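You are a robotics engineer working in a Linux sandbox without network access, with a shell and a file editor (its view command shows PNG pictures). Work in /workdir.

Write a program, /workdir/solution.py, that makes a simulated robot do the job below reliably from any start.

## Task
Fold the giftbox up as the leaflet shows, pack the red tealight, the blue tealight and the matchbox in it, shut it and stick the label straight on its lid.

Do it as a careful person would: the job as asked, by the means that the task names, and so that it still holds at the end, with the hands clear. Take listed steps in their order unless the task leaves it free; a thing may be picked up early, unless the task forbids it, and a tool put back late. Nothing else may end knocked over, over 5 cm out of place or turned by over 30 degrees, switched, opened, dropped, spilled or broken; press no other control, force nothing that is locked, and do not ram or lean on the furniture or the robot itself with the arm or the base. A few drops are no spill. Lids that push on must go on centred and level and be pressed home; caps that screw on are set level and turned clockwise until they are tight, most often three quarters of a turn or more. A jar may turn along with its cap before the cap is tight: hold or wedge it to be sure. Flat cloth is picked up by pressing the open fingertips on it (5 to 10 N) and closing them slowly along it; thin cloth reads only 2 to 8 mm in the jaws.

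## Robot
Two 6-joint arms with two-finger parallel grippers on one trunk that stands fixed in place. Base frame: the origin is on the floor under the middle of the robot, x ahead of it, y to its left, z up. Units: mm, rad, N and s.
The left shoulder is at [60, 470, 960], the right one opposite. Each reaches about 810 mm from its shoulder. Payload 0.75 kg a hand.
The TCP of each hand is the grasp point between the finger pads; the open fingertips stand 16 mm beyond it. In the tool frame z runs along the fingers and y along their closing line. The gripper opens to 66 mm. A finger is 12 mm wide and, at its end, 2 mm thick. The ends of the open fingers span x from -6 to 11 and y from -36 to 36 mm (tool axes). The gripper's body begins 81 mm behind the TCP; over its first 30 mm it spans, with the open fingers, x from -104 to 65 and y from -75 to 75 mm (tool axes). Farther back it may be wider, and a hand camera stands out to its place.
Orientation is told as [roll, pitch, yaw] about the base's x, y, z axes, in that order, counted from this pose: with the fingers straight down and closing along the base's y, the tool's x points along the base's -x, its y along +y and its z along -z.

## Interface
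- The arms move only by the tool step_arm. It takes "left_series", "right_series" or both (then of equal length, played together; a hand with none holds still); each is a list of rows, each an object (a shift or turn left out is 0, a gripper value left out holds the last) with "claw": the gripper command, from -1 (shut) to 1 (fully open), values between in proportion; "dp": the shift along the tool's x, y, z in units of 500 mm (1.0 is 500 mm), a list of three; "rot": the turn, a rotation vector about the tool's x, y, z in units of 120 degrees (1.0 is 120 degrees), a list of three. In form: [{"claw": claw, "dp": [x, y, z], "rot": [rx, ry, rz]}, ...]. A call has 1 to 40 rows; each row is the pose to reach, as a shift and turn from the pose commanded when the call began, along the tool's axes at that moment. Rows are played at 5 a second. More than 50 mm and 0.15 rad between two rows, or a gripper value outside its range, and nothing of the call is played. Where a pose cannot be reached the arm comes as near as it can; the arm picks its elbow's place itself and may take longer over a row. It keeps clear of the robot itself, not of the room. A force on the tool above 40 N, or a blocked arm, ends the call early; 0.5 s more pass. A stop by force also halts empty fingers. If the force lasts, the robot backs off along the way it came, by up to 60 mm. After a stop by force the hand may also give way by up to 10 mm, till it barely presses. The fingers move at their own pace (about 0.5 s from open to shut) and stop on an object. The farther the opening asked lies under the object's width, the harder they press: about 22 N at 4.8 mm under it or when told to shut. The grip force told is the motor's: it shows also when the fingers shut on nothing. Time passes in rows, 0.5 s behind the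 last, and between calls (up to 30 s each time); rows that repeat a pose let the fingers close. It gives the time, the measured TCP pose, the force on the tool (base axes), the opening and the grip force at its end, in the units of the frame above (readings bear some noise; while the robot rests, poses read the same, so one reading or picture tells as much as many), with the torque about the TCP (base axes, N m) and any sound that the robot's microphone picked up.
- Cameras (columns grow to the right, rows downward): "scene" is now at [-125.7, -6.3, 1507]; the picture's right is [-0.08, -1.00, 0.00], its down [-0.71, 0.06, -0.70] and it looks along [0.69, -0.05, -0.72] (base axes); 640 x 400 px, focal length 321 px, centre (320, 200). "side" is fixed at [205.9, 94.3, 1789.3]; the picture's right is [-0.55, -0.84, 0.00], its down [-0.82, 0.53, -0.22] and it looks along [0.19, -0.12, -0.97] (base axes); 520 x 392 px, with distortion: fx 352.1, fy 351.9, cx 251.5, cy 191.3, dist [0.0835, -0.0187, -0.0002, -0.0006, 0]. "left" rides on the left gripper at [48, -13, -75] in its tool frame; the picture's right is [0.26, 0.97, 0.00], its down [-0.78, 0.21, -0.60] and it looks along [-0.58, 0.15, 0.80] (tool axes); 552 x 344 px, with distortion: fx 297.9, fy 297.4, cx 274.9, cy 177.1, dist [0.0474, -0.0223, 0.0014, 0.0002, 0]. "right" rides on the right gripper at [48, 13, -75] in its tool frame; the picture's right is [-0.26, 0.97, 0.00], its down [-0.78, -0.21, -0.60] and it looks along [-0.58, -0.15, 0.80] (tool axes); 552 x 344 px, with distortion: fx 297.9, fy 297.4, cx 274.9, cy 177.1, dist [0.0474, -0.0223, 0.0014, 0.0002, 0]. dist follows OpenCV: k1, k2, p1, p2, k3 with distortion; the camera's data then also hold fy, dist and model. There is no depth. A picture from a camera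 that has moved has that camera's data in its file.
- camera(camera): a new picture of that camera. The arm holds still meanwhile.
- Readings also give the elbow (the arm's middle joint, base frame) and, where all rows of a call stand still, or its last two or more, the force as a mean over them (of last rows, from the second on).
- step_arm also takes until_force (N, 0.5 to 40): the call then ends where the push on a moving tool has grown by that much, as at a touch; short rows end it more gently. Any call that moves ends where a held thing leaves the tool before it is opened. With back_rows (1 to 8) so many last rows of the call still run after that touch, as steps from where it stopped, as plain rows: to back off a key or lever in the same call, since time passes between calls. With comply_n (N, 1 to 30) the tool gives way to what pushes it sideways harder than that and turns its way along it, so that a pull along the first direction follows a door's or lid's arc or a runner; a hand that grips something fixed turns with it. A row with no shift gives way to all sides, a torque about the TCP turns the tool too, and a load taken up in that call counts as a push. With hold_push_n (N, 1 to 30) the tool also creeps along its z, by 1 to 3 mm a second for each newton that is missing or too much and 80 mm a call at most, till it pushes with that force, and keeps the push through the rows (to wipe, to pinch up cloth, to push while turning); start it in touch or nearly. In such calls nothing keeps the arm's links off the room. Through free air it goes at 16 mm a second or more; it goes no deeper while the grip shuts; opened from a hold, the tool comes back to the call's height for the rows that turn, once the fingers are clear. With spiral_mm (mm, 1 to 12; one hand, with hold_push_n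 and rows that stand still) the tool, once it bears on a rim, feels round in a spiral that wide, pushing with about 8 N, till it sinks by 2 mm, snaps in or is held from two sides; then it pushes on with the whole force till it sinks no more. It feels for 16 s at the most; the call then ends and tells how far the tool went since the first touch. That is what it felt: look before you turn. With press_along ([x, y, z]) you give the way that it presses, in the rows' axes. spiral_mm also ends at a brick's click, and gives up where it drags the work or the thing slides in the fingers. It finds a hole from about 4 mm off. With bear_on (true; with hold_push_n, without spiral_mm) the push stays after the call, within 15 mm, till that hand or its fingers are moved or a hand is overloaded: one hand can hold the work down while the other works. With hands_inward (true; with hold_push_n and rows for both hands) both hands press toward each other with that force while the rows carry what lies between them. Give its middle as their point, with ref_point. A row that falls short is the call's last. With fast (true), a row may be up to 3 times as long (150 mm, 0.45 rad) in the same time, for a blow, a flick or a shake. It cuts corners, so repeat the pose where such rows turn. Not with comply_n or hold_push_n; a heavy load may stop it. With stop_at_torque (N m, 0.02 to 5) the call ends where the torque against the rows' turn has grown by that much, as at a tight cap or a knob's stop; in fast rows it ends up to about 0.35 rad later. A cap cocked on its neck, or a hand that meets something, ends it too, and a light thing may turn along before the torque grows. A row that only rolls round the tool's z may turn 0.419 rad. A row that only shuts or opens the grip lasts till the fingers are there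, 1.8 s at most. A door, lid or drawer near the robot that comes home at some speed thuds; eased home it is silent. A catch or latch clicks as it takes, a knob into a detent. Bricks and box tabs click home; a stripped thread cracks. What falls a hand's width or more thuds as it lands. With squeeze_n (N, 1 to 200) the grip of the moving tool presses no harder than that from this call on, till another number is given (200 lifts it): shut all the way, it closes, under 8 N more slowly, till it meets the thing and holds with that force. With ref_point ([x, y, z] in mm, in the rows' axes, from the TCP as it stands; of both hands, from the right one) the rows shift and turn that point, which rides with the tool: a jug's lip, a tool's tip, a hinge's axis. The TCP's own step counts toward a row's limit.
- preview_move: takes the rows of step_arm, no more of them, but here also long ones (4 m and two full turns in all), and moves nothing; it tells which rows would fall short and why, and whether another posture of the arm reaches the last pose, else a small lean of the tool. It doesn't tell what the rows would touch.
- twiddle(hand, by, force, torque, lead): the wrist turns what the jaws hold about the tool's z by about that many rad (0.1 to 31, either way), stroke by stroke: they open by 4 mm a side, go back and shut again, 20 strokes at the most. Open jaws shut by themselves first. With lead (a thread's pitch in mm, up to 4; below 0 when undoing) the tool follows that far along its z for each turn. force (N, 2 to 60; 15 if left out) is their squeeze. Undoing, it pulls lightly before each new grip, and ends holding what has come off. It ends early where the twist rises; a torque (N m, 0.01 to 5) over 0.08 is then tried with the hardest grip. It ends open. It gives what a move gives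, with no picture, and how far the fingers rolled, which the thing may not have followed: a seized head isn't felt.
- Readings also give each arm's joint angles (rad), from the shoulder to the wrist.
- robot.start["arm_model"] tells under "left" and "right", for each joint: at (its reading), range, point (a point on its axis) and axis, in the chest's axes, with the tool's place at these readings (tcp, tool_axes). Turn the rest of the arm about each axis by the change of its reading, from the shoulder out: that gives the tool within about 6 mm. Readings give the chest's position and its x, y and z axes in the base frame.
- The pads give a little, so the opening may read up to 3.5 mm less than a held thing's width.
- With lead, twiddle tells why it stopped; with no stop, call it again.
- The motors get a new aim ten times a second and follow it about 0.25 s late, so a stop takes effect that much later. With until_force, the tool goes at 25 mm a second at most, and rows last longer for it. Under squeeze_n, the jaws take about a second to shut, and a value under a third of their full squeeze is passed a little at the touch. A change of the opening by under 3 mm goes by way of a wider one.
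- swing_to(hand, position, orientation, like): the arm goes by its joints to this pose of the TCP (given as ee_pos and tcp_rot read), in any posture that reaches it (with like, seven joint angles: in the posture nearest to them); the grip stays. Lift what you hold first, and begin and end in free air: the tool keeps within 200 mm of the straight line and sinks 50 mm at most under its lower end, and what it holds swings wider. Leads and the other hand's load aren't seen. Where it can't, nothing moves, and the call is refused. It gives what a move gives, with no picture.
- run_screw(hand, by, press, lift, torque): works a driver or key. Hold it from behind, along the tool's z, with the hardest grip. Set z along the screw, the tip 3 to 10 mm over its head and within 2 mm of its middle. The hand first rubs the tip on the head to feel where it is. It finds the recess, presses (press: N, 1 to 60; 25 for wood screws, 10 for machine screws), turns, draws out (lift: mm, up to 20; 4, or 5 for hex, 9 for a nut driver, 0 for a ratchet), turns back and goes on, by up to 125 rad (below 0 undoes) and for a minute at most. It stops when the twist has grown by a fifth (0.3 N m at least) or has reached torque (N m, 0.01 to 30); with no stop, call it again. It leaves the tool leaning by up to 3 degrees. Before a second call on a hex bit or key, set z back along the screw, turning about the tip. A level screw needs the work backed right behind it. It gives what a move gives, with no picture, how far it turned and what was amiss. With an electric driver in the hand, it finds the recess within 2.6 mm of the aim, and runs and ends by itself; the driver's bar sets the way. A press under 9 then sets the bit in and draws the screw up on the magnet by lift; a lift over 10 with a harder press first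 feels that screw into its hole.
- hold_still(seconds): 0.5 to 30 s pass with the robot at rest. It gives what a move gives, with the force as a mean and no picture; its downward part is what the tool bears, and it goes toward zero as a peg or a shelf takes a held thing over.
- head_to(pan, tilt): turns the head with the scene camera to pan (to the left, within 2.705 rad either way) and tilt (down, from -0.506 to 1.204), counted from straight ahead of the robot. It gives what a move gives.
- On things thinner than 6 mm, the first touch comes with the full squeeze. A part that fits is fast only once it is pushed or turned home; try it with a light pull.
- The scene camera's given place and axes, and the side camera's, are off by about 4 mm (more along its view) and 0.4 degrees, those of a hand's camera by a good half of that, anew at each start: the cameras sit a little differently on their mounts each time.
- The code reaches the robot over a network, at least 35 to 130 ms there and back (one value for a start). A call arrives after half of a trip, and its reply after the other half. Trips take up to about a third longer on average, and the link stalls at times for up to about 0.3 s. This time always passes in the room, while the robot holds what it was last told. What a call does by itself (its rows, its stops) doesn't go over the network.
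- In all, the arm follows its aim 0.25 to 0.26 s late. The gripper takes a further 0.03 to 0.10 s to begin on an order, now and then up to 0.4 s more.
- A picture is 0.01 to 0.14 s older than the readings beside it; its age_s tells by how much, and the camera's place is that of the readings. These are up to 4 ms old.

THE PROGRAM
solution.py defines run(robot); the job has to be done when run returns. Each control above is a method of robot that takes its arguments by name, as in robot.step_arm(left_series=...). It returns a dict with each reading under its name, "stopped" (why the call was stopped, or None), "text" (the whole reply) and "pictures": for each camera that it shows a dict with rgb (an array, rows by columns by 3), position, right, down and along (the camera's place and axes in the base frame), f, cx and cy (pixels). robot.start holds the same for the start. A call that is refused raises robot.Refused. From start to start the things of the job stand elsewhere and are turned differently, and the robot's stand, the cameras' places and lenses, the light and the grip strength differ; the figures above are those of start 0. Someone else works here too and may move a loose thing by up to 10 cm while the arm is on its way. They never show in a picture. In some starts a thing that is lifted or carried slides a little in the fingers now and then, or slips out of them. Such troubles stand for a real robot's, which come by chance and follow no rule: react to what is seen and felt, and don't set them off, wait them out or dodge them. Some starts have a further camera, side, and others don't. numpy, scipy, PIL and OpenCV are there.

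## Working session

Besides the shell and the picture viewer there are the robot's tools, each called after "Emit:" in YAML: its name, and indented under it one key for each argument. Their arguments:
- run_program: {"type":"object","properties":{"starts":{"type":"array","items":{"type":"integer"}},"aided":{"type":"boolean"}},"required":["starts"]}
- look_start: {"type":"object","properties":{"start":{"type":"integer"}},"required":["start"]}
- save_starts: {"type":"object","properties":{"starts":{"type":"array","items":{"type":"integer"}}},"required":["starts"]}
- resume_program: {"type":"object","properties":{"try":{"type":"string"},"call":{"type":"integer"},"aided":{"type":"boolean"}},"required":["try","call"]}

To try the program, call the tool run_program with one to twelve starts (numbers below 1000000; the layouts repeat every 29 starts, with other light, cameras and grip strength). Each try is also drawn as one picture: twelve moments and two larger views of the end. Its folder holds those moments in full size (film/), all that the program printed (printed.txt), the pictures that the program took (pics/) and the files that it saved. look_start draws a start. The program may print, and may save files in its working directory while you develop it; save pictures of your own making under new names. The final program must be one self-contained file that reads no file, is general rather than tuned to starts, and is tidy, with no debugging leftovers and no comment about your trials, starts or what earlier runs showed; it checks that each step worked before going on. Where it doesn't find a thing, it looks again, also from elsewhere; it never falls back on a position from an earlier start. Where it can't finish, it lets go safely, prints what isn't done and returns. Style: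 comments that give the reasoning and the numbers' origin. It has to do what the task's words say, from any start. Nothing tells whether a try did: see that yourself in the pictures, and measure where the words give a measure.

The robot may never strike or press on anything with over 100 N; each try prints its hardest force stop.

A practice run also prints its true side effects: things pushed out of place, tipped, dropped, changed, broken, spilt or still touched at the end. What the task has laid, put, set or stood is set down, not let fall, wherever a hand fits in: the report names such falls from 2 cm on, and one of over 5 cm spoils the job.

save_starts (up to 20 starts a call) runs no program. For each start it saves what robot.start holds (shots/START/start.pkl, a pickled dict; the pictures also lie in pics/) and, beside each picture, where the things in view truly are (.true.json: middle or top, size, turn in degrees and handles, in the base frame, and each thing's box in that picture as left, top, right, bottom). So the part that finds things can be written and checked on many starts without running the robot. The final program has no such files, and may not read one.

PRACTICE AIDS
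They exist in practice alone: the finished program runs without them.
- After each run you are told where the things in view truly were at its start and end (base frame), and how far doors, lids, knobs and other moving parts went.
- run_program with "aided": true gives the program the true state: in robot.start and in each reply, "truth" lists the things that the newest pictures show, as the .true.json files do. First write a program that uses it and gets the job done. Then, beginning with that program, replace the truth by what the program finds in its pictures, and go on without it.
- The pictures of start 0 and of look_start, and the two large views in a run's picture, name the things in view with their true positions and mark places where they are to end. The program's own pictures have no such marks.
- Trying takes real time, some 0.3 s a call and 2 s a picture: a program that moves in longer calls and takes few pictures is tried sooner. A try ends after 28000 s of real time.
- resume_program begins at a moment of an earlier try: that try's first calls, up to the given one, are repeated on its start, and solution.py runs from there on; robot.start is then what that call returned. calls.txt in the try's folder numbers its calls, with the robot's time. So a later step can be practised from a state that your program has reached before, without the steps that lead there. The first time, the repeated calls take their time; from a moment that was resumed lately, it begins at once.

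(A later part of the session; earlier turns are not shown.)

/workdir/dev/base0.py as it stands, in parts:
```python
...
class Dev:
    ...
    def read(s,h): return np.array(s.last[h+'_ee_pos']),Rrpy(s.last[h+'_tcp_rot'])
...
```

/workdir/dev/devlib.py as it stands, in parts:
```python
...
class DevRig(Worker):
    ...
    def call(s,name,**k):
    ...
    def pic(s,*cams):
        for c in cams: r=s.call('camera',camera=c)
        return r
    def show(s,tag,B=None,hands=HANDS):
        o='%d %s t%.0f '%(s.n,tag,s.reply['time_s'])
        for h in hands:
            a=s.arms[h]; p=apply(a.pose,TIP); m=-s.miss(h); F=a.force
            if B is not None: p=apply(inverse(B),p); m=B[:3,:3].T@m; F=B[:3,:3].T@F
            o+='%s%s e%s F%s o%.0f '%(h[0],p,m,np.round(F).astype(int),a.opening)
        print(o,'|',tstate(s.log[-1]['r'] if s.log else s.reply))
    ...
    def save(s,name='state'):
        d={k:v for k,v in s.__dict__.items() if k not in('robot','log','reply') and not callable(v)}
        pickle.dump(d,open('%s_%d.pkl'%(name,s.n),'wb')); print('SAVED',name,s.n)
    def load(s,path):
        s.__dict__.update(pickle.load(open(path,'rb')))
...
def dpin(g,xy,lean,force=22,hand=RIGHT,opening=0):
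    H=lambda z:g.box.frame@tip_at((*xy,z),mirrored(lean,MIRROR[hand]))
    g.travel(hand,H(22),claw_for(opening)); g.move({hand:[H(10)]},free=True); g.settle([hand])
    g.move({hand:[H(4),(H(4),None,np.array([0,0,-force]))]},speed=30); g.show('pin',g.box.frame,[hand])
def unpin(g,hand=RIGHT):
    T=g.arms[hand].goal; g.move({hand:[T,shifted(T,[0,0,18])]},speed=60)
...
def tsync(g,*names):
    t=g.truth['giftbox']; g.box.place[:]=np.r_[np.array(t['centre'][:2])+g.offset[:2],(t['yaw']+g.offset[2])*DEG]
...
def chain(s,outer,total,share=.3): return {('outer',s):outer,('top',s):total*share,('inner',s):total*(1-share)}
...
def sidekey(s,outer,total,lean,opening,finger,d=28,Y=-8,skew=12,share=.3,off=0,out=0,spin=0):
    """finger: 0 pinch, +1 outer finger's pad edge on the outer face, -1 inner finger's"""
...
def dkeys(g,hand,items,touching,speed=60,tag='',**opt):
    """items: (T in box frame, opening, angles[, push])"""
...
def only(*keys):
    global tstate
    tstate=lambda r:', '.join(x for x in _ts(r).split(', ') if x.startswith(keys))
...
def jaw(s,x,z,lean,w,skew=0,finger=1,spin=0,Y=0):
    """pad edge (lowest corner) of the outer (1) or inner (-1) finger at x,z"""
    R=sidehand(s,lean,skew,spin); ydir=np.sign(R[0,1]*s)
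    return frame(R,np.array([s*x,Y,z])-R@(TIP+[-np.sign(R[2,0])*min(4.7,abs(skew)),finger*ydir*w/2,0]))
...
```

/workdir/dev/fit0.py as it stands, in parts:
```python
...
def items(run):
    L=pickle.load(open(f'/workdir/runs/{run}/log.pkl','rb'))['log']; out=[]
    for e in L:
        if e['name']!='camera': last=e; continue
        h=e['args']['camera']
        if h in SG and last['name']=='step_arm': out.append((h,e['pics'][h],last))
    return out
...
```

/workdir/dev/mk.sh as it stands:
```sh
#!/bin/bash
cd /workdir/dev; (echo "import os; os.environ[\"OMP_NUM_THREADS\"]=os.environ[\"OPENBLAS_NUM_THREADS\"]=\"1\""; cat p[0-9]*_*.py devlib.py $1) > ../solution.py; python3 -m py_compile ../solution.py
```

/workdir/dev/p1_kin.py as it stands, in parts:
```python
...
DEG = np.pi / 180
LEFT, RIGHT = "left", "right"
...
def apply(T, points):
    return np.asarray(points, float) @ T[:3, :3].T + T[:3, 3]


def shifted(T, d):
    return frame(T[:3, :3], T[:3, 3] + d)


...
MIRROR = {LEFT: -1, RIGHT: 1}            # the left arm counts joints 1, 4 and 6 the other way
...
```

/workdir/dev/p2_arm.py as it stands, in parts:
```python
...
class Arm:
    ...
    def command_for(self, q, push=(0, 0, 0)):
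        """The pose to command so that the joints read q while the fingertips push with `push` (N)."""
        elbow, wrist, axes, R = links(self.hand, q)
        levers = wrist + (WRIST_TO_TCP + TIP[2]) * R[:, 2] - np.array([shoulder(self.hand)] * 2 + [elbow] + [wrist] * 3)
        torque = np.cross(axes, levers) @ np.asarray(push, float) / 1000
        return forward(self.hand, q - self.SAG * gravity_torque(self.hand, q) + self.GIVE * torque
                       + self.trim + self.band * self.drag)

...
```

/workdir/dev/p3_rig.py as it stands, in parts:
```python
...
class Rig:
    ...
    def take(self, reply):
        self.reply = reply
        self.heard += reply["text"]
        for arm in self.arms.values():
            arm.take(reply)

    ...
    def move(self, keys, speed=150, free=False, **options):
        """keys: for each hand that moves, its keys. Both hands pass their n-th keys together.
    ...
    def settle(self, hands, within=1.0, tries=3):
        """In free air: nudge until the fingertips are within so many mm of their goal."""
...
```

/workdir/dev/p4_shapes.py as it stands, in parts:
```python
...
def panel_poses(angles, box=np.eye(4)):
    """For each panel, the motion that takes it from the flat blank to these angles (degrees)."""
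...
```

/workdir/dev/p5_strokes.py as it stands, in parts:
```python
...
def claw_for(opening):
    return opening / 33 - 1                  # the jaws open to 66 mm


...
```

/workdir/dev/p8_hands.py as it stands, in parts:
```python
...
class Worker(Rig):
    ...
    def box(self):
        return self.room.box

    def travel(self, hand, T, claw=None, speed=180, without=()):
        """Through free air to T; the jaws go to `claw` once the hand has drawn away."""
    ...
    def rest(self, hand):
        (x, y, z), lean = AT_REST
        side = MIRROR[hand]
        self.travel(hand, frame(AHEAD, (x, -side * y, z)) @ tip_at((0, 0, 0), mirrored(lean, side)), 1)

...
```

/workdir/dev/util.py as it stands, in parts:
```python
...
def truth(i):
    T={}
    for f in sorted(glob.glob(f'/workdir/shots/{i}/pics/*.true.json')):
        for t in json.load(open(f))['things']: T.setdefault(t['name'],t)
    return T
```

```bash
cd /workdir; head -24 runs/043*/printed.txt; ls runs/043*/film
```

```text
186 front 94 t410 r[100.2 -51.4  38.3] e[ 0.2 -2.5 -1. ] F[ 5 -3  2] o0  | Rbear 81, Rfear 87, Rwall top -0.7, b 72, box [395  40 749] -91 t0, f 92
187 front 70 t411 r[101.9 -67.8  33.5] e[1.9 0.6 0.3] F[-4  3 -2] o0  | Rfear 87, Rwall top -0.7, b 72, box [395  40 749] -91 t0, f 85
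191 back 94 t425 r[136.7  46.2 104.9] e[ 0.7  1.8 -0.3] F[-3  7 -2] o0  | Rbear 81, b 92, box [394  40 749] -91 t0, f 85
192 back 70 t427 r[138.   92.1  96.2] e[ 2.  -0.7  1.6] F[ 4 -8  1] o0  | Rbear 81, b 82, box [394  40 749] -91 t0, f 85
SAVED state 193
200 lifted t439 r[189.9   0.8  14.9] e[0.1 0.1 1. ] F[-4  5 -4] o66  | Rbear 81, Rfear 87, Rin 1.4, Rout 1.0, Rwall top 1.3, box [395  40 749] -91 t0, f 85
202 under t442 r[186.2   4.2  17.8] e[6.8 3.5 0.3] F[ 8 -5  8] o66  | Rbear 81, Rfear 87, Rin 1.4, Rout 1.0, Rwall top 1.3, box [395  40 749] -91 t0, f 85
203 lift t444 r[185.3  -0.4  44.2] e[ 3.6 -0.4 -1.6] F[ 2  0 -3] o38  | Rbear 81, Rfear 87, Rin 10, Rout 15, Rwall top 11, box [395  40 749] -91 t0, f 85
204 bend 30 t445 r[187.1   7.4  28.3] e[10.8  3.  -1.9] F[ 9 -2  7] o33  | Rbear 81, Rfear 87, Rin 24, Rwall top 12, box [396  41 749] -90 t0, f 85
205 bend 30 t447 r[169.5   5.5  11.2] e[ 3.7  0.8 -0.7] F[1 2 1] o29  | Rbear 81, Rfear 87, Rin 15, Rout 7.5, Rwall top 15, box [396  41 749] -90 t0, f 85
      close {'mat': (3, 0)}
206 bend 15 t449 r[166.9   4.8   6.1] e[ 4.2  0.3 -0.7] F[ 4 -4  1] o24  | Rbear 81, Rfear 87, Rin 24, Rout 7.1, Rwall top 24, box [396  41 749] -90 t0, f 85
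      close {'mat': (2, 0)}
207 bend 0 t452 r[165.8   6.    4.8] e[3.8 1.6 0.6] F[ 5 -3  4] o20  | Rbear 81, Rfear 87, Rin 26, Rwall top 48, box [396  41 749] -90 t0, f 85
      close {'mat': (2, 0)}
208 bend -10 t453 r[164.7   6.6   7.8] e[3.9 2.3 1.7] F[ 7 -3  3] o19  | Rbear 81, Rfear 87, Rin 25, Rout 1.4, Rwall top 58, box [396  41 749] -90 t0, f 85
      close {'lid': (4, 0), 'tuck': (1, 0), ('front ear', 1): (5, 0), ('wing', 1): (8, 0), 'mat': (3, 0)}
209 held t462 r[163.2   6.5   7.8] e[2.4 2.1 1.7] F[ 5 -3  2] o19  | Rbear 81, Rfear 87, Rin 25, Rout 1.4, Rwall top 60, box [396  41 749] -90 t0, f 85
SAVED state 209
210 cage t464 r[173.5   3.5  29.7] e[ 1.9 -0.4 -0. ] F[-5  5 -3] o5  | Rbear 81, Rfear 87, Rin 15, Rout 8.2, Rwall top 42, box [396  41 749] -90 t0, f 85
211 raise 20 t465 r[168.9   3.7  44.7] e[ 3.2 -0.2 -1.8] F[ 2  0 -3] o5  | Rbear 81, Rfear 87, Rin 16, Rout 14, Rwall top 47, box [396  41 749] -90 t0
212 raise 40 t467 r[156.1   4.6  59.4] e[ 3.4  0.8 -2. ] F[ 5 -2  1] o5  | Rbear 81, Rfear 87, Rin 18, Rout 23, Rwall top 53, box [396  41 749] -90 t0
213 raise 60 t468 r[139.3   4.9  72.2] e[4.4 1.2 0.2] F[ 6 -3  1] o5  | Rbear 81, Rfear 87, Rin 18, Rout 36, Rwall top 54, box [396  41 749] -90 t0
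214 raise 74 t469 r[125.    5.7  76.3] e[3.3 2.1 0.2] F[ 7 -4  1] o5  | Rbear 81, Rfear 87, Rin 19, Rout 45, Rwall top 57, box [396  41 749] -90 t0
00_338s.png
01_357s.png
02_357s.png
03_377s.png
04_403s.png
05_425s.png
06_425s.png
07_449s.png
08_475s.png
09_478s.png
10_478s.png
11_478s.png
```

View /workdir/runs/043_start13/film.png

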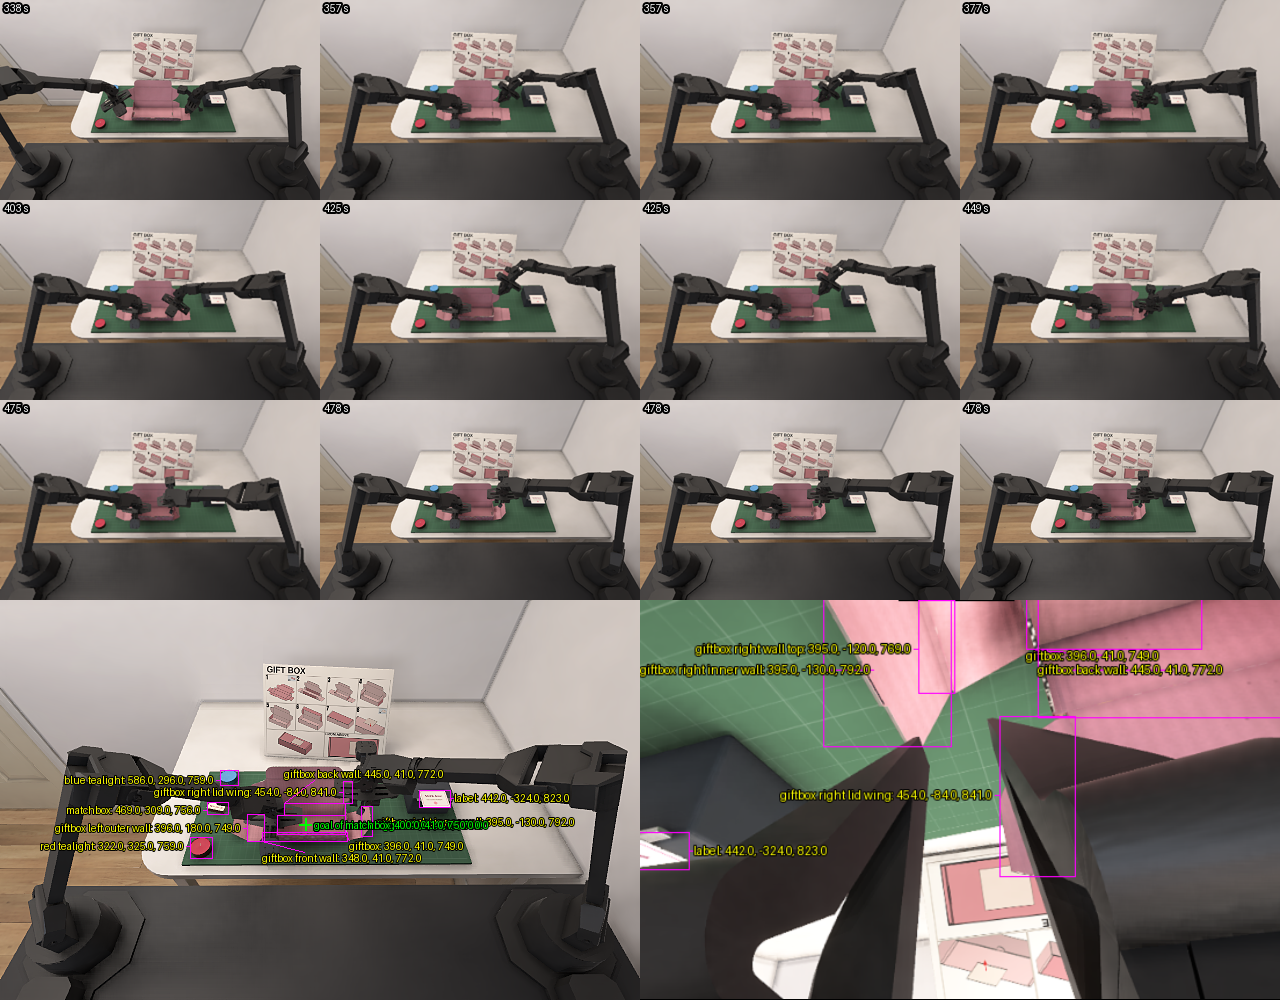

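```bash
cd /workdir/dev; cat >> devlib.py <<'EOF'
def dstraddle(g,hand,a0,t0,save=False):
    s=MIRROR[hand]; B=g.box.frame; side=[(n,s) for n in('outer','top','inner','front ear','back ear')]; F=lambda x,y,z:B[:3,:3]@np.array([x,y,z],float)
    def at(o,t,d): 
        P=panel_poses(chain(s,o,t,min(.9,90/t)))['inner',s]; p=apply(P,[s*(168+d),0,0]); return s*p[0],p[2],-P[:3,2]
    def key(o,t,d,lean,w,skew,spin,off=0):
        x,z,n=at(o,t,d)
        if w is None: w=(117.5-x)/np.cos(lean*DEG)
        return shifted(jaw(s,x,z,lean,w,skew,-1,spin),n*off),w,chain(s,o,t,min(.9,90/t))
    T=key(a0,t0,34,22,56,8,165,25)[0]
    g.travel(hand,B@shifted(T,[0,0,15]),claw_for(56)); g.move({hand:[B@key(a0,t0,34,22,56,8,165,12)[0]]},free=True); g.settle([hand]); g.show('hover',B,[hand])
    for u in(.3,.6,.8,1):
        dkeys(g,hand,[key(a0+(80-a0)*min(1,u*1.15),t0+(100-t0)*u**1.5,34,22-2*u,56,8+6*u,165)],side,tag='push %.1f'%u,free=True)
    dkeys(g,hand,[key(90,90,26,20,None,14,165)],side,tag='close',speed=30)
    if save: g.save()
    for t,d,l in((105,26,18),(120,26,15),(135,27,12),(150,29,8),(165,32,4),(173,34,2),(180,36,0)):
        dkeys(g,hand,[key(90,t,d,l,None,22-l*.4,180-l*.75)],side,speed=25,tag='down %d'%t)
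    T=g.arms[hand].goal
    g.move({hand:[(T,-1)]*4}); g.show('squeeze',B,[hand]); g.pic(hand)
    if save: g.save()
    g.move({hand:[(T,claw_for(20))]*4}); g.show('open',B,[hand])
    g.move({hand:[shifted(T,F(0,-25,70))]}); g.pic('scene'); g.show('up',B,[hand])
EOF
cat > e34.py <<'EOF'
def run(robot):
    g=DevRig(robot); g.load('/workdir/runs/043_start13/state_218.pkl'); tsync(g); B=g.box.frame
    only('box','Rin','Rout','Rwall','Rfear','Rbear','f ','b ')
    for a in g.arms.values(): print(a.trim/DEG*10,a.band/a.BAND)
    g.box['outer',1]=29; g.box['top',1]=33; g.box['inner',1]=11
    dstraddle(g,RIGHT,29,44,True); g.save()
EOF
./mk.sh e34.py
```

```text
(no output)
```

Emit:
resume_program:
  try: "043_start13"
  call: 218
  aided: true

```text
start 13: the program ran to its end; ended at 511 s after 22 calls; force stops 0; side effects: giftbox is still touched; picture: runs/044_start13/film.png
truly, at the start (base frame, mm): giftbox middle [386.0, -19.0, 749.0], turned -90.0 degrees; red tealight middle [321.0, 325.0, 759.0], turned -3.0 degrees; giftbox inside top [390.0, -19.0, 750.0], turned -90.0 degrees; blue tealight middle [585.0, 296.0, 759.0], turned 100.0 degrees; matchbox middle [468.0, 309.0, 756.0], turned -104.0 degrees; label middle [441.0, -324.0, 823.0], turned -90.0 degrees; giftbox front wall middle [317.0, -19.0, 749.0], turned to 0.0 degrees (shut 90.0, open 0.0); giftbox right front ear middle [319.0, -152.0, 749.0], turned to -0.0 degrees (shut 90.0, open 0.0); giftbox right outer wall middle [387.0, -159.0, 749.0], turned to 0.0 degrees (shut 90.0, open 0.0); giftbox left inner wall middle [386.0, 171.0, 749.0], turned to -0.0 degrees (shut 90.0, open 0.0); giftbox right wall top middle [387.0, -185.0, 749.0], turned to -0.0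 degrees (shut 90.0, open 0.0); giftbox left wall top middle [386.0, 146.0, 749.0], turned to -0.0 degrees (shut 90.0, open 0.0); giftbox right inner wall middle [387.0, -210.0, 749.0], turned to -0.0 degrees (shut 90.0, open 0.0); giftbox left outer wall middle [386.0, 120.0, 749.0], turned to 0.0 degrees (shut 90.0, open 0.0); giftbox back wall middle [456.0, -19.0, 749.0], turned to -0.0 degrees (shut 90.0, open 0.0); giftbox right back ear middle [454.0, -152.0, 749.0], turned to 0.0 degrees (shut 90.0, open 0.0)
truly, at the end (base frame, mm): giftbox middle [396.0, 41.0, 749.0], turned -90.0 degrees; red tealight middle [322.0, 325.0, 759.0], turned -3.0 degrees; giftbox inside top [400.0, 41.0, 750.0], turned -90.0 degrees; blue tealight middle [586.0, 296.0, 759.0], turned 100.0 degrees; matchbox middle [469.0, 309.0, 756.0], turned -104.0 degrees; label middle [442.0, -324.0, 823.0], turned -90.0 degrees; giftbox left back ear middle [426.0, 155.0, 773.0], turned to 88.0 degrees (shut 90.0, open 0.0); giftbox right inner wall middle [396.0, -81.0, 798.0], turned to 57.6 degrees (shut 90.0, open 0.0); giftbox left outer wall middle [397.0, 181.0, 749.0], turned to 0.2 degrees (shut 90.0, open 0.0); giftbox right front ear middle [367.0, -73.0, 773.0], turned to 87.0 degrees (shut 90.0, open 0.0); giftbox right wall top middle [396.0, -103.0, 788.0], turned to 51.4 degrees (shut 90.0, open 0.0); giftbox right outer wall middle [396.0, -89.0, 768.0], turned to 51.5 degrees (shut 90.0, open 0.0); giftbox left wall top middle [397.0, 207.0, 749.0], turned to 0.8 degrees (shut 90.0, open 0.0); giftbox right lid wing middle [454.0, -83.0, 842.0], turned to 1.4 degrees (shut 90.0, open 0.0); giftbox front wall middle [348.0, 41.0, 772.0], turned to 84.2 degrees (shut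 90.0, open 0.0); giftbox right back ear middle [426.0, -75.0, 773.0], turned to 81.1 degrees (shut 90.0, open 0.0)
truly, parts that move: giftbox front wall turns from 90 (shut) to 0 (open) degrees: 0 at the start, 0 to 92.3 on the way, 84.2 at the end; giftbox right front ear turns from 90 (shut) to 0 (open) degrees: -0 at the start, -0 to 107.5 on the way, 87 at the end; giftbox right outer wall turns from 90 (shut) to 0 (open) degrees: 0 at the start, 0 to 91.7 on the way, 51.5 at the end; giftbox left inner wall turns from 90 (shut) to 0 (open) degrees: -0 at the start, -0 to 40.1 on the way, 40 at the end; giftbox right wall top turns from 90 (shut) to 0 (open) degrees: -0 at the start, -0.7 to 90.1 on the way, 51.4 at the end; giftbox left wall top turns from 90 (shut) to 0 (open) degrees: -0 at the start, -0 to 0.9 on the way, 0.8 at the end; giftbox right inner wall turns from 90 (shut) to 0 (open) degrees: -0 at the start, -0 to 104.2 on the way, 57.6 at the end; giftbox left outer wall turns from 90 (shut) to 0 (open) degrees: 0 at the start, 0 to 0.2 on the way, 0.2 at the end
1 -1.8] F[ 3 -4  2] o56  | Rfear 87, Rin 6.2, Rout 18, Rwall top 49, b 82, box [395  40 749] -91 t0, f 85
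224 push 0.3 t491 r[172.   -2.2  61.5] e[ 2.7  0.4 -1.5] F[ 4 -4  0] o56  | Rbear 81, Rfear 87, Rin 8.9, Rout 37, Rwall top 62, box [395  40 749] -91 t0, f 85
225 push 0.6 t492 r[139.6  -1.   60.9] e[ 2.9  1.7 -1. ] F[ 5 -2  1] o56  | Rbear 81, Rfear 87, Rin 12, Rout 54, Rwall top 74, box [395  40 749] -91 t0, f 85
226 push 0.8 t493 r[118.   -0.5  51.3] e[0.3 2.1 0.2] F[ 5 -3  2] o56  | Rbear 85, Rfear 87, Rin 12, Rout 70, Rwall top 81, box [395  40 749] -91 t0, f 85
227 push 1.0 t494 r[109.9  -0.7  42.5] e[-1.6  1.9  3.6] F[ 5 -3  2] o56  | Rbear 92, Rfear 87, Rin 13, Rout 76, Rwall top 87, box [395  40 749] -91 t0, f 85
228 close t495 r[104.4  -0.4  41.9] e[ 2.5 -0.5 -1.8] F[ 8 -5  3] o35  | Rbear 96, Rfear 95, Rin 15, Rout 91, Rwall top 81, box [395  40 749] -91 t0, f 85
SAVED state 228
229 down 105 t496 r[104.4   1.6  36.9] e[ 2.2  1.  -0.1] F[ 7 -4  5] o34  | Rbear 99, Rfear 108, Rin 24, Rout 92, Rwall top 84, box [395  40 749] -91 t0, f 85
230 down 120 t498 r[107.8   1.6  30.2] e[ 4.4  0.1 -2. ] F[10 -6  5] o23  | Rbear 91, Rfear 92, Rin 55, Rout 91, Rwall top 86, box [396  41 749] -90 t0, f 84
231 down 135 t500 r[105.9   3.4  28. ] e[0.8 1.  0.5] F[ 6 -3  3] o27  | Rbear 92, Rfear 93, Rin 50, Rout 91, Rwall top 87, box [396  41 749] -90 t0
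232 down 150 t502 r[107.9   3.6  22.2] e[ 0.7  0.3 -0.7] F[ 8 -3  4] o20  | Rbear 91, Rfear 90, Rin 66, Rout 90, Rwall top 88, box [396  41 749] -90 t0
233 down 165 t504 r[109.3   3.5  18.1] e[-0.7 -0.5 -0.2] F[ 7 -4  3] o16  | Rbear 90, Rfear 90, Rin 74, Rout 90, Rwall top 90, box [396  41 749] -90 t0
234 down 173 t505 r[110.3   3.6  18.2] e[-1.6 -0.6  2.4] F[ 7 -4  6] o14  | Rbear 89, Rfear 89, Rin 79, Rout 89, Rwall top 88, box [396  41 749] -90 t0
235 down 180 t507 r[112.4   4.   15.9] e[-1.3 -0.3  2.2] F[ 7 -3  4] o9  | Rbear 90, Rfear 90, Rin 104, Rout 90, Rwall top 72, box [396  41 749] -90 t0
      close {'floor': (9, 0)}
236 squeeze t508 r[112.4   4.   15.9] e[-1.3 -0.3  2.1] F[ 4 -3  5] o8  | Rbear 90, Rfear 90, Rin 104, Rout 90, Rwall top 72, box [396  41 749] -90 t0
SAVED state 237
238 open t510 r[112.7   3.6  12.9] e[-1.1 -0.8 -0.9] F[ 4 -3  2] o20  | Rbear 89, Rfear 89, Rin 95, Rout 89, Rwall top 74, box [396  41 749] -90 t0, f 84
240 up t511 r[111.5 -20.6  82.6] e[-2.3  0.1 -1.2] F[-5  4 -2] o20  | Rbear 81, Rfear 87, Rin 58, Rout 52, Rwall top 51, box [396  41 749] -90 t0, f 84
SAVED state 240
```

```bash
cd /workdir; head -4 runs/044*/printed.txt; ls runs/044*/pics; tail -8 runs/044*/calls.txt | cut -c1-200; python3 - <<'EOF'
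import pickle,sys
sys.path.insert(0,'/workdir/dev')
from lib import *
d=pickle.load(open('/workdir/runs/044_start13/view_237.pkl','rb'))
for k,t in d['truth'].items():
    if k.startswith('R') or k in('giftbox','f','b'): print(k,{a:b for a,b in t.items() if a not in('name','box')})
im=d['pic']['rgb'][::-1,::-1,::-1]
cv2.imwrite('/workdir/pics/a.png',cv2.resize(im,None,fx=2,fy=2,interpolation=cv2.INTER_CUBIC))
EOF
```

```text
[-0.  -2.6  0.9 -0.1 -1.6 -0.2] [0.7 0.9 0.7 1.3 1.2 0.8]
[-0.2 -2.2  2.7 -0.1 -1.5 -3.2] [1.1 1.  0.8 1.2 1.2 0.7]
223 hover t490 r[208.1  -2.5  44.5] e[ 0.8  0.1 -1.8] F[ 3 -4  2] o56  | Rfear 87, Rin 6.2, Rout 18, Rwall top 49, b 82, box [395  40 749] -91 t0, f 85
224 push 0.3 t491 r[172.   -2.2  61.5] e[ 2.7  0.4 -1.5] F[ 4 -4  0] o56  | Rbear 81, Rfear 87, Rin 8.9, Rout 37, Rwall top 62, box [395  40 749] -91 t0, f 85
263_scene.json
263_scene.png
283_right.json
283_right.png
286_scene.json
286_scene.png
233 504.0 s step_arm
234 505.2 s step_arm
235 506.9 s step_arm
236 508.2 s step_arm
237 508.3 s camera
238 510.1 s step_arm
239 511.3 s step_arm
240 511.4 s camera
giftbox {'centre': [396.0, 41.0, 749.0], 'size': [231.0, 92.0, 2.0], 'yaw': -90.0, 'tilt': 0, 'foot_top_z': [748.0, 750.0], 'n': 237}
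f {'centre': [348.0, 41.0, 772.0], 'moves': 'turns', 'axis': [0.0, 1.0, 0.0], 'pivot': [350.0, 41.0, 749.0], 'now': 84.5, 'shut_open': [90.0, 0.0], 'n': 230}
Rfear {'centre': [367.0, -72.0, 773.0], 'handles': [[382.0, -72.0, 770.0]], 'moves': 'turns', 'axis': [-0.1, 0.0, 1.0], 'pivot': [348.0, -72.0, 773.0], 'now': 89.8, 'shut_open': [90.0, 0.0], 'n': 237}
Rout {'centre': [396.0, -74.0, 773.0], 'moves': 'turns', 'axis': [-1.0, 0.0, 0.0], 'pivot': [396.0, -75.0, 749.0], 'now': 90.4, 'shut_open': [90.0, 0.0], 'n': 237}
Rwall top {'centre': [396.0, -72.0, 797.0], 'moves': 'turns', 'axis': [-1.0, 0.0, 0.0], 'pivot': [396.0, -74.0, 796.0], 'now': 72.1, 'shut_open': [90.0, 0.0], 'n': 237}
Rin {'centre': [396.0, -68.0, 775.0], 'handles': [[396.0, -67.0, 759.0]], 'moves': 'turns', 'axis': [-1.0, 0.0, 0.0], 'pivot': [396.0, -70.0, 797.0], 'now': 104.2, 'shut_open': [90.0, 0.0], 'n': 237}
b {'centre': [444.0, 39.0, 772.0], 'moves': 'turns', 'axis': [-0.01, -1.0, 0.0], 'pivot': [441.0, 39.0, 749.0], 'now': 82.2, 'shut_open': [90.0, 0.0], 'n': 223}
Rbear {'centre': [426.0, -72.0, 773.0], 'handles': [[411.0, -72.0, 771.0]], 'moves': 'turns', 'axis': [-0.12, 0.0, -0.99], 'pivot': [445.0, -72.0, 773.0], 'now': 89.8, 'shut_open': [90.0, 0.0], 'n': 237}
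Rwing {'centre': [453.0, -83.0, 842.0], 'handles': [[454.0, -97.0, 851.0]], 'moves': 'turns', 'axis': [-0.12, 0.0, -0.99], 'pivot': [453.0, -66.0, 839.0], 'now': 1.4, 'shut_open': [90.0, 0.0], 'n': 237}
```

View /workdir/pics/a.png

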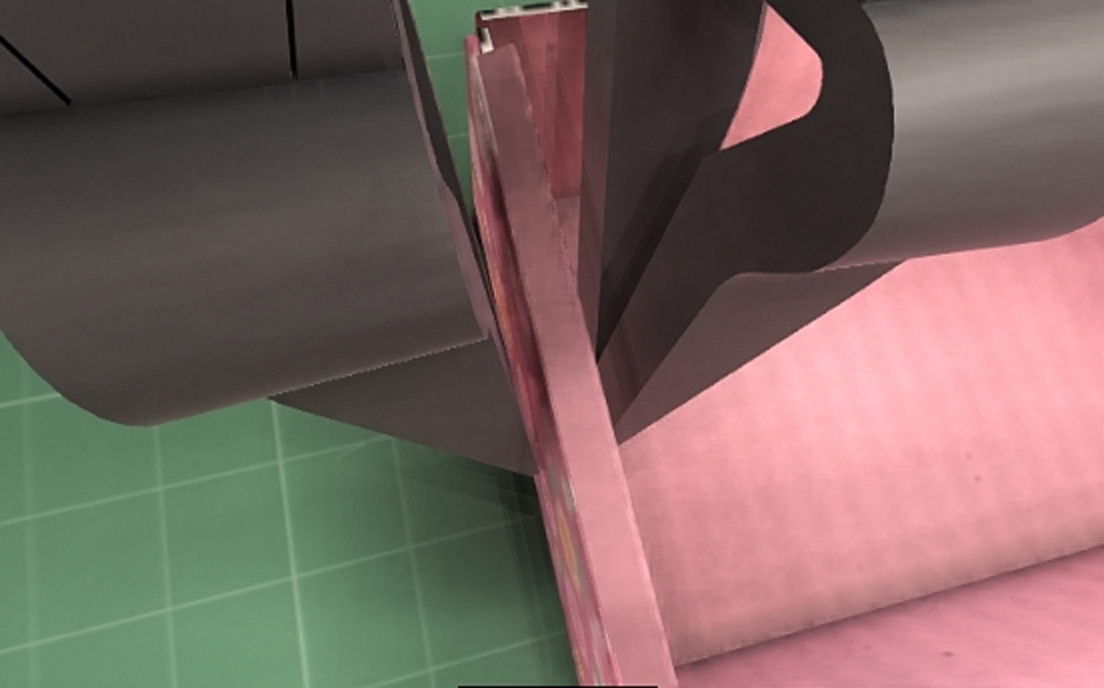

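```bash
cd /workdir/dev; sed -i "s/o+='%s%s e%s F%s o%.0f '%(h\[0\],p,m,np.round(F).astype(int),a.opening)/o+='%s%s e%s F%s o%.1f\/%.0f '%(h[0],p,m,np.round(F).astype(int),a.opening,s.reply[h+'_grasp_force'])/" devlib.py; cat > e35.py <<'EOF'
def run(robot):
    g=DevRig(robot); g.load('/workdir/runs/044_start13/state_237.pkl'); B=g.box.frame
    only('Rin','Rout','Rwall','Rfear','f ','b ')
    hand=RIGHT; s=1
    def go(tag,x,z,lean,w,claw=None):
        T=B@jaw(s,x,z,lean,w,22,-1,180); c=claw_for(w) if claw is None else claw
        g.move({hand:[(T,c)]*3},speed=20); g.show(tag,B,[hand])
    g.call('hold_still',seconds=2); g.show('held',B,[hand])
    go('open',106,12,0,14); go('low',106,8,-5,16)
    go('push',109,8,-5,13); go('push',111,8,-5,11); go('push',113,8,-5,11); go('sq',112,8,-5,8,-1)
    go('open',102,10,0,20); g.pic(hand)
EOF
./mk.sh e35.py
```

```text
(no output)
```

Emit:
resume_program:
  try: "044_start13"
  call: 237
  aided: true

```text
start 13: the program ran to its end; ended at 521 s after 9 calls; force stops 0; side effects: giftbox is still touched; picture: runs/045_start13/film.png
truly, at the start (base frame, mm): giftbox middle [386.0, -19.0, 749.0], turned -90.0 degrees; red tealight middle [321.0, 325.0, 759.0], turned -3.0 degrees; giftbox inside top [390.0, -19.0, 750.0], turned -90.0 degrees; blue tealight middle [585.0, 296.0, 759.0], turned 100.0 degrees; matchbox middle [468.0, 309.0, 756.0], turned -104.0 degrees; label middle [441.0, -324.0, 823.0], turned -90.0 degrees; giftbox front wall middle [317.0, -19.0, 749.0], turned to 0.0 degrees (shut 90.0, open 0.0); giftbox right front ear middle [319.0, -152.0, 749.0], turned to -0.0 degrees (shut 90.0, open 0.0); giftbox right outer wall middle [387.0, -159.0, 749.0], turned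 to 0.0 degrees (shut 90.0, open 0.0); giftbox left inner wall middle [386.0, 171.0, 749.0], turned to -0.0 degrees (shut 90.0, open 0.0); giftbox right wall top middle [387.0, -185.0, 749.0], turned to -0.0 degrees (shut 90.0, open 0.0); giftbox left wall top middle [386.0, 146.0, 749.0], turned to -0.0 degrees (shut 90.0, open 0.0); giftbox right inner wall middle [387.0, -210.0, 749.0], turned to -0.0 degrees (shut 90.0, open 0.0); giftbox left outer wall middle [386.0, 120.0, 749.0], turned to 0.0 degrees (shut 90.0, open 0.0); giftbox back wall middle [456.0, -19.0, 749.0], turned to -0.0 degrees (shut 90.0, open 0.0); giftbox right back ear middle [454.0, -152.0, 749.0], turned to 0.0 degrees (shut 90.0, open 0.0)
truly, at the end (base frame, mm): giftbox middle [396.0, 39.0, 749.0], turned -90.0 degrees; red tealight middle [322.0, 325.0, 759.0], turned -3.0 degrees; giftbox inside top [400.0, 39.0, 750.0], turned -90.0 degrees; blue tealight middle [586.0, 296.0, 759.0], turned 100.0 degrees; matchbox middle [469.0, 309.0, 756.0], turned -104.0 degrees; label middle [442.0, -324.0, 823.0], turned -90.0 degrees; giftbox right inner wall middle [396.0, -72.0, 774.0], turned to 95.4 degrees (shut 90.0, open 0.0); giftbox right outer wall middle [396.0, -77.0, 773.0], turned to 89.3 degrees (shut 90.0, open 0.0); giftbox right wall top middle [396.0, -75.0, 796.0], turned to 83.6 degrees (shut 90.0, open 0.0); giftbox right front ear middle [367.0, -75.0, 773.0], turned to 89.3 degrees (shut 90.0, open 0.0); giftbox left front ear middle [368.0, 151.0, 773.0], turned to 93.0 degrees (shut 90.0, open 0.0); giftbox left back ear middle [426.0, 153.0, 773.0], turned to 87.9 degrees (shut 90.0, open 0.0); giftbox left outer wall middle [397.0, 178.0, 749.0], turned to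 0.0 degrees (shut 90.0, open 0.0); giftbox left wall top middle [397.0, 204.0, 749.0], turned to 0.7 degrees (shut 90.0, open 0.0); green project board middle [452.0, -19.0, 744.0], turned -90.0 degrees; giftbox right lid wing middle [454.0, -86.0, 842.0], turned to 1.4 degrees (shut 90.0, open 0.0)
truly, parts that move: giftbox front wall turns from 90 (shut) to 0 (open) degrees: 0 at the start, 0 to 85.3 on the way, 84.3 at the end; giftbox right front ear turns from 90 (shut) to 0 (open) degrees: -0 at the start, -0 to 89.8 on the way, 89.3 at the end; giftbox right outer wall turns from 90 (shut) to 0 (open) degrees: 0 at the start, 0 to 91.7 on the way, 89.3 at the end; giftbox left inner wall turns from 90 (shut) to 0 (open) degrees: -0 at the start, -0 to 40 on the way, 40 at the end; giftbox right wall top turns from 90 (shut) to 0 (open) degrees: -0 at the start, -0 to 90.1 on the way, 83.6 at the end; giftbox left wall top turns from 90 (shut) to 0 (open) degrees: -0 at the start, -0 to 0.8 on the way, 0.7 at the end; giftbox right inner wall turns from 90 (shut) to 0 (open) degrees: -0 at the start, -0 to 97.9 on the way, 95.4 at the end; giftbox left outer wall turns from 90 (shut) to 0 (open) degrees: 0 at the start, 0 to 0.3 on the way, 0 at the end
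238 held t510 r[113.9   2.7  14.2] e[ 0.1 -1.7  0.5] F[-3  0  0] o5.4/33  | Rfear 89, Rin 97, Rout 89, Rwall top 83
239 open t512 r[117.    5.9  14.9] e[4.  1.6 1.2] F[0 0 0] o14.3/0  | Rfear 89, Rin 96, Rout 89, Rwall top 83
240 low t514 r[116.3   6.6  17.8] e[2.5 2.2 7.4] F[ 4 -2  1] o16.0/0  | Rfear 89, Rin 96, Rout 89, Rwall top 83
241 push t515 r[114.8   7.4  17.9] e[-0.5  3.   7.5] F[0 0 1] o12.8/0  | Rfear 89, Rin 96, Rout 89, Rwall top 83
242 push t516 r[114.9   6.9  17.5] e[-1.4  2.6  7.2] F[-2  2  0] o10.5/0  | Rfear 89, Rin 96, Rout 89, Rwall top 83
243 push t518 r[120.6   2.6  11.9] e[ 2.3 -1.8  1.6] F[-4  2  0] o10.5/1  | Rfear 89, Rin 95, Rout 89, Rwall top 85
244 sq t519 r[120.    2.7  12.7] e[ 4.1 -1.7  2.6] F[ 6 -3  1] o5.5/33  | Rfear 90, Rin 96, Rout 90, Rwall top 85
245 open t521 r[114.1   5.5  17.2] e[2.1 1.1 5.5] F[-6  3 -3] o20.2/0  | Rfear 89, Rin 95, Rout 89, Rwall top 84
```

```bash
cd /workdir/dev
python3 - <<'EOF'
s=open('devlib.py').read()
s=s.replace("def dstraddle(g,hand,a0,t0,save=False):","def dstraddle(g,hand,a0,t0,save=False,sh=.9):")
s=s.replace("min(.9,90/t)","share(t)").replace("    def at(o,t,d): \n","    share=lambda t:min(.9,90/t) if sh>.5 else np.interp(t,[110,180],[.1,.5])\n    def at(o,t,d): \n")
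s=s.replace("g.move({hand:[(T,-1)]*4}); g.show('squeeze',B,[hand]); g.pic(hand)","g.move({hand:[(T,-1)]*15}); g.show('squeeze',B,[hand]); g.pic(hand)")
open('devlib.py','w').write(s)
EOF
cat > e36.py <<'EOF'
def run(robot):
    g=DevRig(robot); g.load('/workdir/runs/044_start13/state_237.pkl'); g.n=245
    for a in g.arms.values(): a.take(robot.start)
    a=g.arms[RIGHT]; a.drag[:]=0; a.claw=claw_for(20); a.goal=a.pose; a.command=a.command_for(a.q); a.adrift=True
    g.truth['giftbox']['centre']=[396,39,749]; tsync(g); B=g.box.frame
    F=lambda x,y,z:B[:3,:3]@np.array([x,y,z],float)
    only('box','Lin','Lout','Lwall','Lfear','Lbear','f ','b ')
    g.move({RIGHT:[shifted(a.goal,F(0,-25,70))]})
    for n,v in(('outer',90),('top',85),('inner',95)): g.box[n,1]=v
    unpin(g,LEFT); g.rest(LEFT); dpin(g,(75,8),(0,-20,180),24,RIGHT); g.save()
    s=-1; hand=LEFT; side=[(n,s) for n in('outer','top','inner')]
    K=lambda outer,total,lean,o,f,**k:(sidekey(s,outer,total,lean,o,f,**k),o,chain(s,outer,total,k.get('share',.3)))
    g.travel(hand,B@K(0,42,30,30,1,out=30,share=.05,skew=0,Y=0,off=4)[0],claw_for(30)); g.settle([hand])
    dkeys(g,hand,[K(0,42,28,30,1,share=.05,skew=0,Y=0,off=4,d=26),K(0,60,28,30,1,share=.05,skew=0,Y=0,d=26)]+[K(0,62,28,o,1,share=.05,skew=0,Y=0,d=26) for o in(22,14,8,3.5,3.5)],side,tag='cage')
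    for o,l,k in((20,18,5),(40,7,14),(60,-3,22),(75,-9,26),(86,-13,29)):
        dkeys(g,hand,[K(o,98-l-o,l,3.5,1,share=.15,skew=k,Y=0,d=26)],side,tag='raise %d'%o)
    g.call('hold_still',seconds=8)
    dkeys(g,hand,[K(o,98-l-o,l,3.5,1,share=.1,skew=k,Y=0,d=26) for o,l,k in((75,-3,24),(60,8,18))],side,tag='back')
    dkeys(g,hand,[K(55,25,14,20,0,share=.1,skew=14,Y=0,d=26),K(55,25,14,20,0,share=.1,skew=14,Y=0,d=26,out=40)],side,tag='off')
    g.box['outer',s]=48; g.box['top',s]=2; g.box['inner',s]=34; g.save()
    dstraddle(g,LEFT,48,34,True,.1); g.save()
EOF
./mk.sh e36.py
```

```text
(no output)
```

Emit:
resume_program:
  try: "045_start13"
  call: 245
  aided: true

```text
start 13: the program ran to its end; ended at 598 s after 46 calls; force stops 0; side effects: giftbox is still touched; picture: runs/046_start13/film.png
truly, at the start (base frame, mm): giftbox middle [386.0, -19.0, 749.0], turned -90.0 degrees; red tealight middle [321.0, 325.0, 759.0], turned -3.0 degrees; giftbox inside top [390.0, -19.0, 750.0], turned -90.0 degrees; blue tealight middle [585.0, 296.0, 759.0], turned 100.0 degrees; matchbox middle [468.0, 309.0, 756.0], turned -104.0 degrees; label middle [441.0, -324.0, 823.0], turned -90.0 degrees; giftbox front wall middle [317.0, -19.0, 749.0], turned to 0.0 degrees (shut 90.0, open 0.0); giftbox right front ear middle [319.0, -152.0, 749.0], turned to -0.0 degrees (shut 90.0, open 0.0); giftbox right outer wall middle [387.0, -159.0, 749.0], turned to 0.0 degrees (shut 90.0, open 0.0); giftbox left inner wall middle [386.0, 171.0, 749.0], turned to -0.0 degrees (shut 90.0, open 0.0); giftbox right wall top middle [387.0, -185.0, 749.0], turned to -0.0 degrees (shut 90.0, open 0.0); giftbox left wall top middle [386.0, 146.0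, 749.0], turned to -0.0 degrees (shut 90.0, open 0.0); giftbox right inner wall middle [387.0, -210.0, 749.0], turned to -0.0 degrees (shut 90.0, open 0.0); giftbox left outer wall middle [386.0, 120.0, 749.0], turned to 0.0 degrees (shut 90.0, open 0.0); giftbox back wall middle [456.0, -19.0, 749.0], turned to -0.0 degrees (shut 90.0, open 0.0); giftbox right back ear middle [454.0, -152.0, 749.0], turned to 0.0 degrees (shut 90.0, open 0.0)
truly, at the end (base frame, mm): giftbox middle [398.0, 40.0, 749.0], turned -91.0 degrees; red tealight middle [322.0, 325.0, 759.0], turned -3.0 degrees; giftbox inside top [402.0, 40.0, 750.0], turned -91.0 degrees; blue tealight middle [586.0, 297.0, 759.0], turned 100.0 degrees; matchbox middle [469.0, 310.0, 756.0], turned -104.0 degrees; label middle [442.0, -323.0, 823.0], turned -90.0 degrees; giftbox right inner wall middle [397.0, -71.0, 774.0], turned to 95.4 degrees (shut 90.0, open 0.0); giftbox right outer wall middle [397.0, -76.0, 773.0], turned to 89.4 degrees (shut 90.0, open 0.0); giftbox right wall top middle [397.0, -74.0, 796.0], turned to 83.6 degrees (shut 90.0, open 0.0); green project board middle [452.0, -18.0, 744.0], turned -90.0 degrees; giftbox left front ear middle [371.0, 153.0, 773.0], turned to 93.3 degrees (shut 90.0, open 0.0); giftbox left lid wing middle [456.0, 164.0, 842.0], turned to 2.9 degrees (shut 90.0, open 0.0); giftbox front wall middle [350.0, 41.0, 772.0], turned to 84.2 degrees (shut 90.0, open 0.0); giftbox back wall middle [447.0, 40.0, 772.0], turned to 83.1 degrees (shut 90.0, open 0.0); giftbox left back ear middle [429.0, 154.0, 773.0], turned to 88.3 degrees (shut 90.0, open 0.0); giftbox right lid wing middle [454.0, -85.0, 842.0], turned to 1.3 degrees (shut 90.0, open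 0.0)
truly, parts that move: giftbox front wall turns from 90 (shut) to 0 (open) degrees: 0 at the start, 0 to 84.3 on the way, 84.2 at the end; giftbox right front ear turns from 90 (shut) to 0 (open) degrees: -0 at the start, -0 to 89.8 on the way, 89.3 at the end; giftbox right outer wall turns from 90 (shut) to 0 (open) degrees: 0 at the start, 0 to 90.5 on the way, 89.4 at the end; giftbox left inner wall turns from 90 (shut) to 0 (open) degrees: -0 at the start, -0 to 39.8 on the way, 31.3 at the end; giftbox right wall top turns from 90 (shut) to 0 (open) degrees: -0 at the start, -0 to 84.9 on the way, 83.6 at the end; giftbox left wall top turns from 90 (shut) to 0 (open) degrees: -0 at the start, -1.2 to 0.8 on the way, -1.2 at the end; giftbox right inner wall turns from 90 (shut) to 0 (open) degrees: -0 at the start, -0 to 97.3 on the way, 95.4 at the end; giftbox left outer wall turns from 90 (shut) to 0 (open) degrees: 0 at the start, 0 to 0.3 on the way, 0.2 at the end
   7.3  119. ] e[1.4 3.5 9.4] F[ 1  0 -3] o19.7/0  | b 82, box [398  39 749] -91 t0, f 84
SAVED state 269
274 hover t576 l[-194.5   -2.7   60.9] e[-0.2 -0.1  0.2] F[ 2  1 -3] o55.9/0  | Lin 31, Lwall top -1.2, b 82, box [398  40 749] -91 t0, f 84
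275 push 0.3 t577 l[-162.7   -1.3   69.1] e[-1.4  1.4  0.8] F[-3 -3  1] o55.9/0  | Lfear 93, Lin 31, Lwall top -1.2, box [398  40 749] -91 t0
276 push 0.6 t578 l[-137.6   -0.2   65.3] e[-1.4  2.5  1. ] F[-2 -2  1] o55.9/0  | Lbear 88, Lfear 93, Lin 31, box [398  40 749] -91 t0
277 push 0.8 t579 l[-121.4    0.5   56.6] e[0.2 3.1 1.8] F[-3 -2  0] o55.9/0  | Lbear 88, Lfear 93, Lwall top -1.2, box [398  40 749] -91 t0
278 push 1.0 t580 l[-116.3   -0.6   44.7] e[0.2 2.  1.7] F[-1  1  1] o55.9/0  | Lbear 88, Lfear 93, Lwall top -1.2, box [398  40 749] -91 t0
      close {'strain': (8, 0)}
279 close t582 l[-104.7    2.7   49. ] e[-0.6  2.1  0.3] F[-3 -3  1] o29.9/0  | Lbear 88, Lfear 93, Lwall top -1.2, box [398  40 749] -91 t0
SAVED state 279
280 down 105 t583 l[-104.8    3.9   44.6] e[-0.5  2.7  1.9] F[-3 -2  1] o29.9/0  | Lbear 88, Lfear 93, Lwall top -1.2, box [398  40 749] -91 t0
281 down 120 t584 l[-105.7    4.9   39.2] e[-0.5  3.   1.7] F[-3 -2  2] o27.3/0  | Lbear 88, Lfear 93, Lwall top -1.2, box [398  40 749] -91 t0
282 down 135 t586 l[-107.1    5.6   34. ] e[-0.9  3.   2.1] F[-3 -3  2] o25.0/0  | Lbear 88, Lfear 93, Lwall top -1.2, box [398  40 749] -91 t0
283 down 150 t588 l[-109.1    7.8   29.6] e[-1.4  4.4  3.3] F[-3 -2  2] o21.3/0  | Lbear 88, Lfear 93, Lwall top -1.2, box [398  40 749] -91 t0
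284 down 165 t589 l[-111.     8.7   24.1] e[-0.8  4.7  4. ] F[-3 -3  2] o15.3/0  | Lbear 88, Lfear 93, Lin 31, Lwall top -1.2, box [398  40 749] -91 t0
285 down 173 t590 l[-111.6    8.7   21.2] e[0.3 4.5 4.5] F[-4 -3  1] o11.3/0  | Lbear 88, Lfear 93, Lin 31, Lwall top -1.2, box [398  40 749] -91 t0
286 down 180 t592 l[-112.2    9.    17.7] e[1.6 4.6 4. ] F[-3 -2  2] o7.9/0  | Lbear 90, Lfear 93, Lin 31, Lwall top -1.2, box [398  40 749] -91 t0
      close {'floor': (9, 0)}
287 squeeze t596 l[-112.2    8.8   16.9] e[1.6 4.4 3.1] F[1 0 6] o0.6/33  | Lbear 94, Lfear 94, Lin 31, Lwall top -1.2, box [398  40 749] -91 t0
SAVED state 288
289 open t597 l[-113.4    7.9   15.7] e[0.3 3.5 1.9] F[1 0 1] o19.8/0  | Lbear 88, Lfear 93, Lin 31, Lwall top -1.2, box [398  40 749] -91 t0
291 up t598 l[-112.7  -15.7   89.6] e[1.1 4.9 5.8] F[ 2  2 -2] o19.8/0  | Lbear 88, Lfear 93, b 83, box [398  40 749] -91 t0, f 84
SAVED state 291
```

```bash
cd /workdir; head -16 runs/046*/printed.txt
```

```text
256 pin t538 r[74.2  8.3  5.2] e[-0.8  0.3  1.2] F[ 8 -5 20] o0.0/25  | b 82, box [396  39 749] -90 t0, f 84
SAVED state 256
261 cage t546 l[-175.9    6.5   32.6] e[3.6 6.5 8. ] F[0 1 1] o3.0/0  | Lbear 88, Lfear 93, Lin 31, Lwall top -1.2, box [398  39 749] -91 t0
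262 raise 20 t548 l[-166.     9.5   55. ] e[2.4 7.9 9.4] F[ 1  0 -3] o3.0/0  | Lbear 88, Lin 31, Lwall top -1.2, box [398  39 749] -91 t0
263 raise 40 t549 l[-151.8    9.5   71.6] e[2.5 5.7 9.5] F[ 0  0 -3] o3.0/0  | Lbear 88, Lfear 93, Lin 31, box [398  39 749] -91 t0, f 84
264 raise 60 t551 l[-131.6   10.2   84.1] e[ 4.1  6.5 10.7] F[-4 -3  1] o3.0/0  | Lbear 88, Lfear 93, b 82, box [398  39 749] -91 t0, f 84
265 raise 75 t552 l[-118.1   10.1   90.3] e[ 2.3  6.5 12.4] F[-4 -2  1] o3.0/0  | Lbear 88, Lfear 93, b 82, box [398  39 749] -91 t0, f 84
266 raise 86 t553 l[-106.7   11.8   92.1] e[ 2.1  8.3 13.1] F[-4 -1  2] o3.0/0  | Lbear 88, Lfear 93, b 82, box [398  39 749] -91 t0, f 84
268 back t564 l[-136.9   11.1   84.5] e[ 4.4  7.3 10.9] F[ 4  3 -2] o3.0/0  | Lbear 88, Lfear 93, b 82, box [398  39 749] -91 t0, f 84
269 off t566 l[-156.     7.3  119. ] e[1.4 3.5 9.4] F[ 1  0 -3] o19.7/0  | b 82, box [398  39 749] -91 t0, f 84
SAVED state 269
274 hover t576 l[-194.5   -2.7   60.9] e[-0.2 -0.1  0.2] F[ 2  1 -3] o55.9/0  | Lin 31, Lwall top -1.2, b 82, box [398  40 749] -91 t0, f 84
275 push 0.3 t577 l[-162.7   -1.3   69.1] e[-1.4  1.4  0.8] F[-3 -3  1] o55.9/0  | Lfear 93, Lin 31, Lwall top -1.2, box [398  40 749] -91 t0
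276 push 0.6 t578 l[-137.6   -0.2   65.3] e[-1.4  2.5  1. ] F[-2 -2  1] o55.9/0  | Lbear 88, Lfear 93, Lin 31, box [398  40 749] -91 t0
277 push 0.8 t579 l[-121.4    0.5   56.6] e[0.2 3.1 1.8] F[-3 -2  0] o55.9/0  | Lbear 88, Lfear 93, Lwall top -1.2, box [398  40 749] -91 t0
278 push 1.0 t580 l[-116.3   -0.6   44.7] e[0.2 2.  1.7] F[-1  1  1] o55.9/0  | Lbear 88, Lfear 93, Lwall top -1.2, box [398  40 749] -91 t0
```

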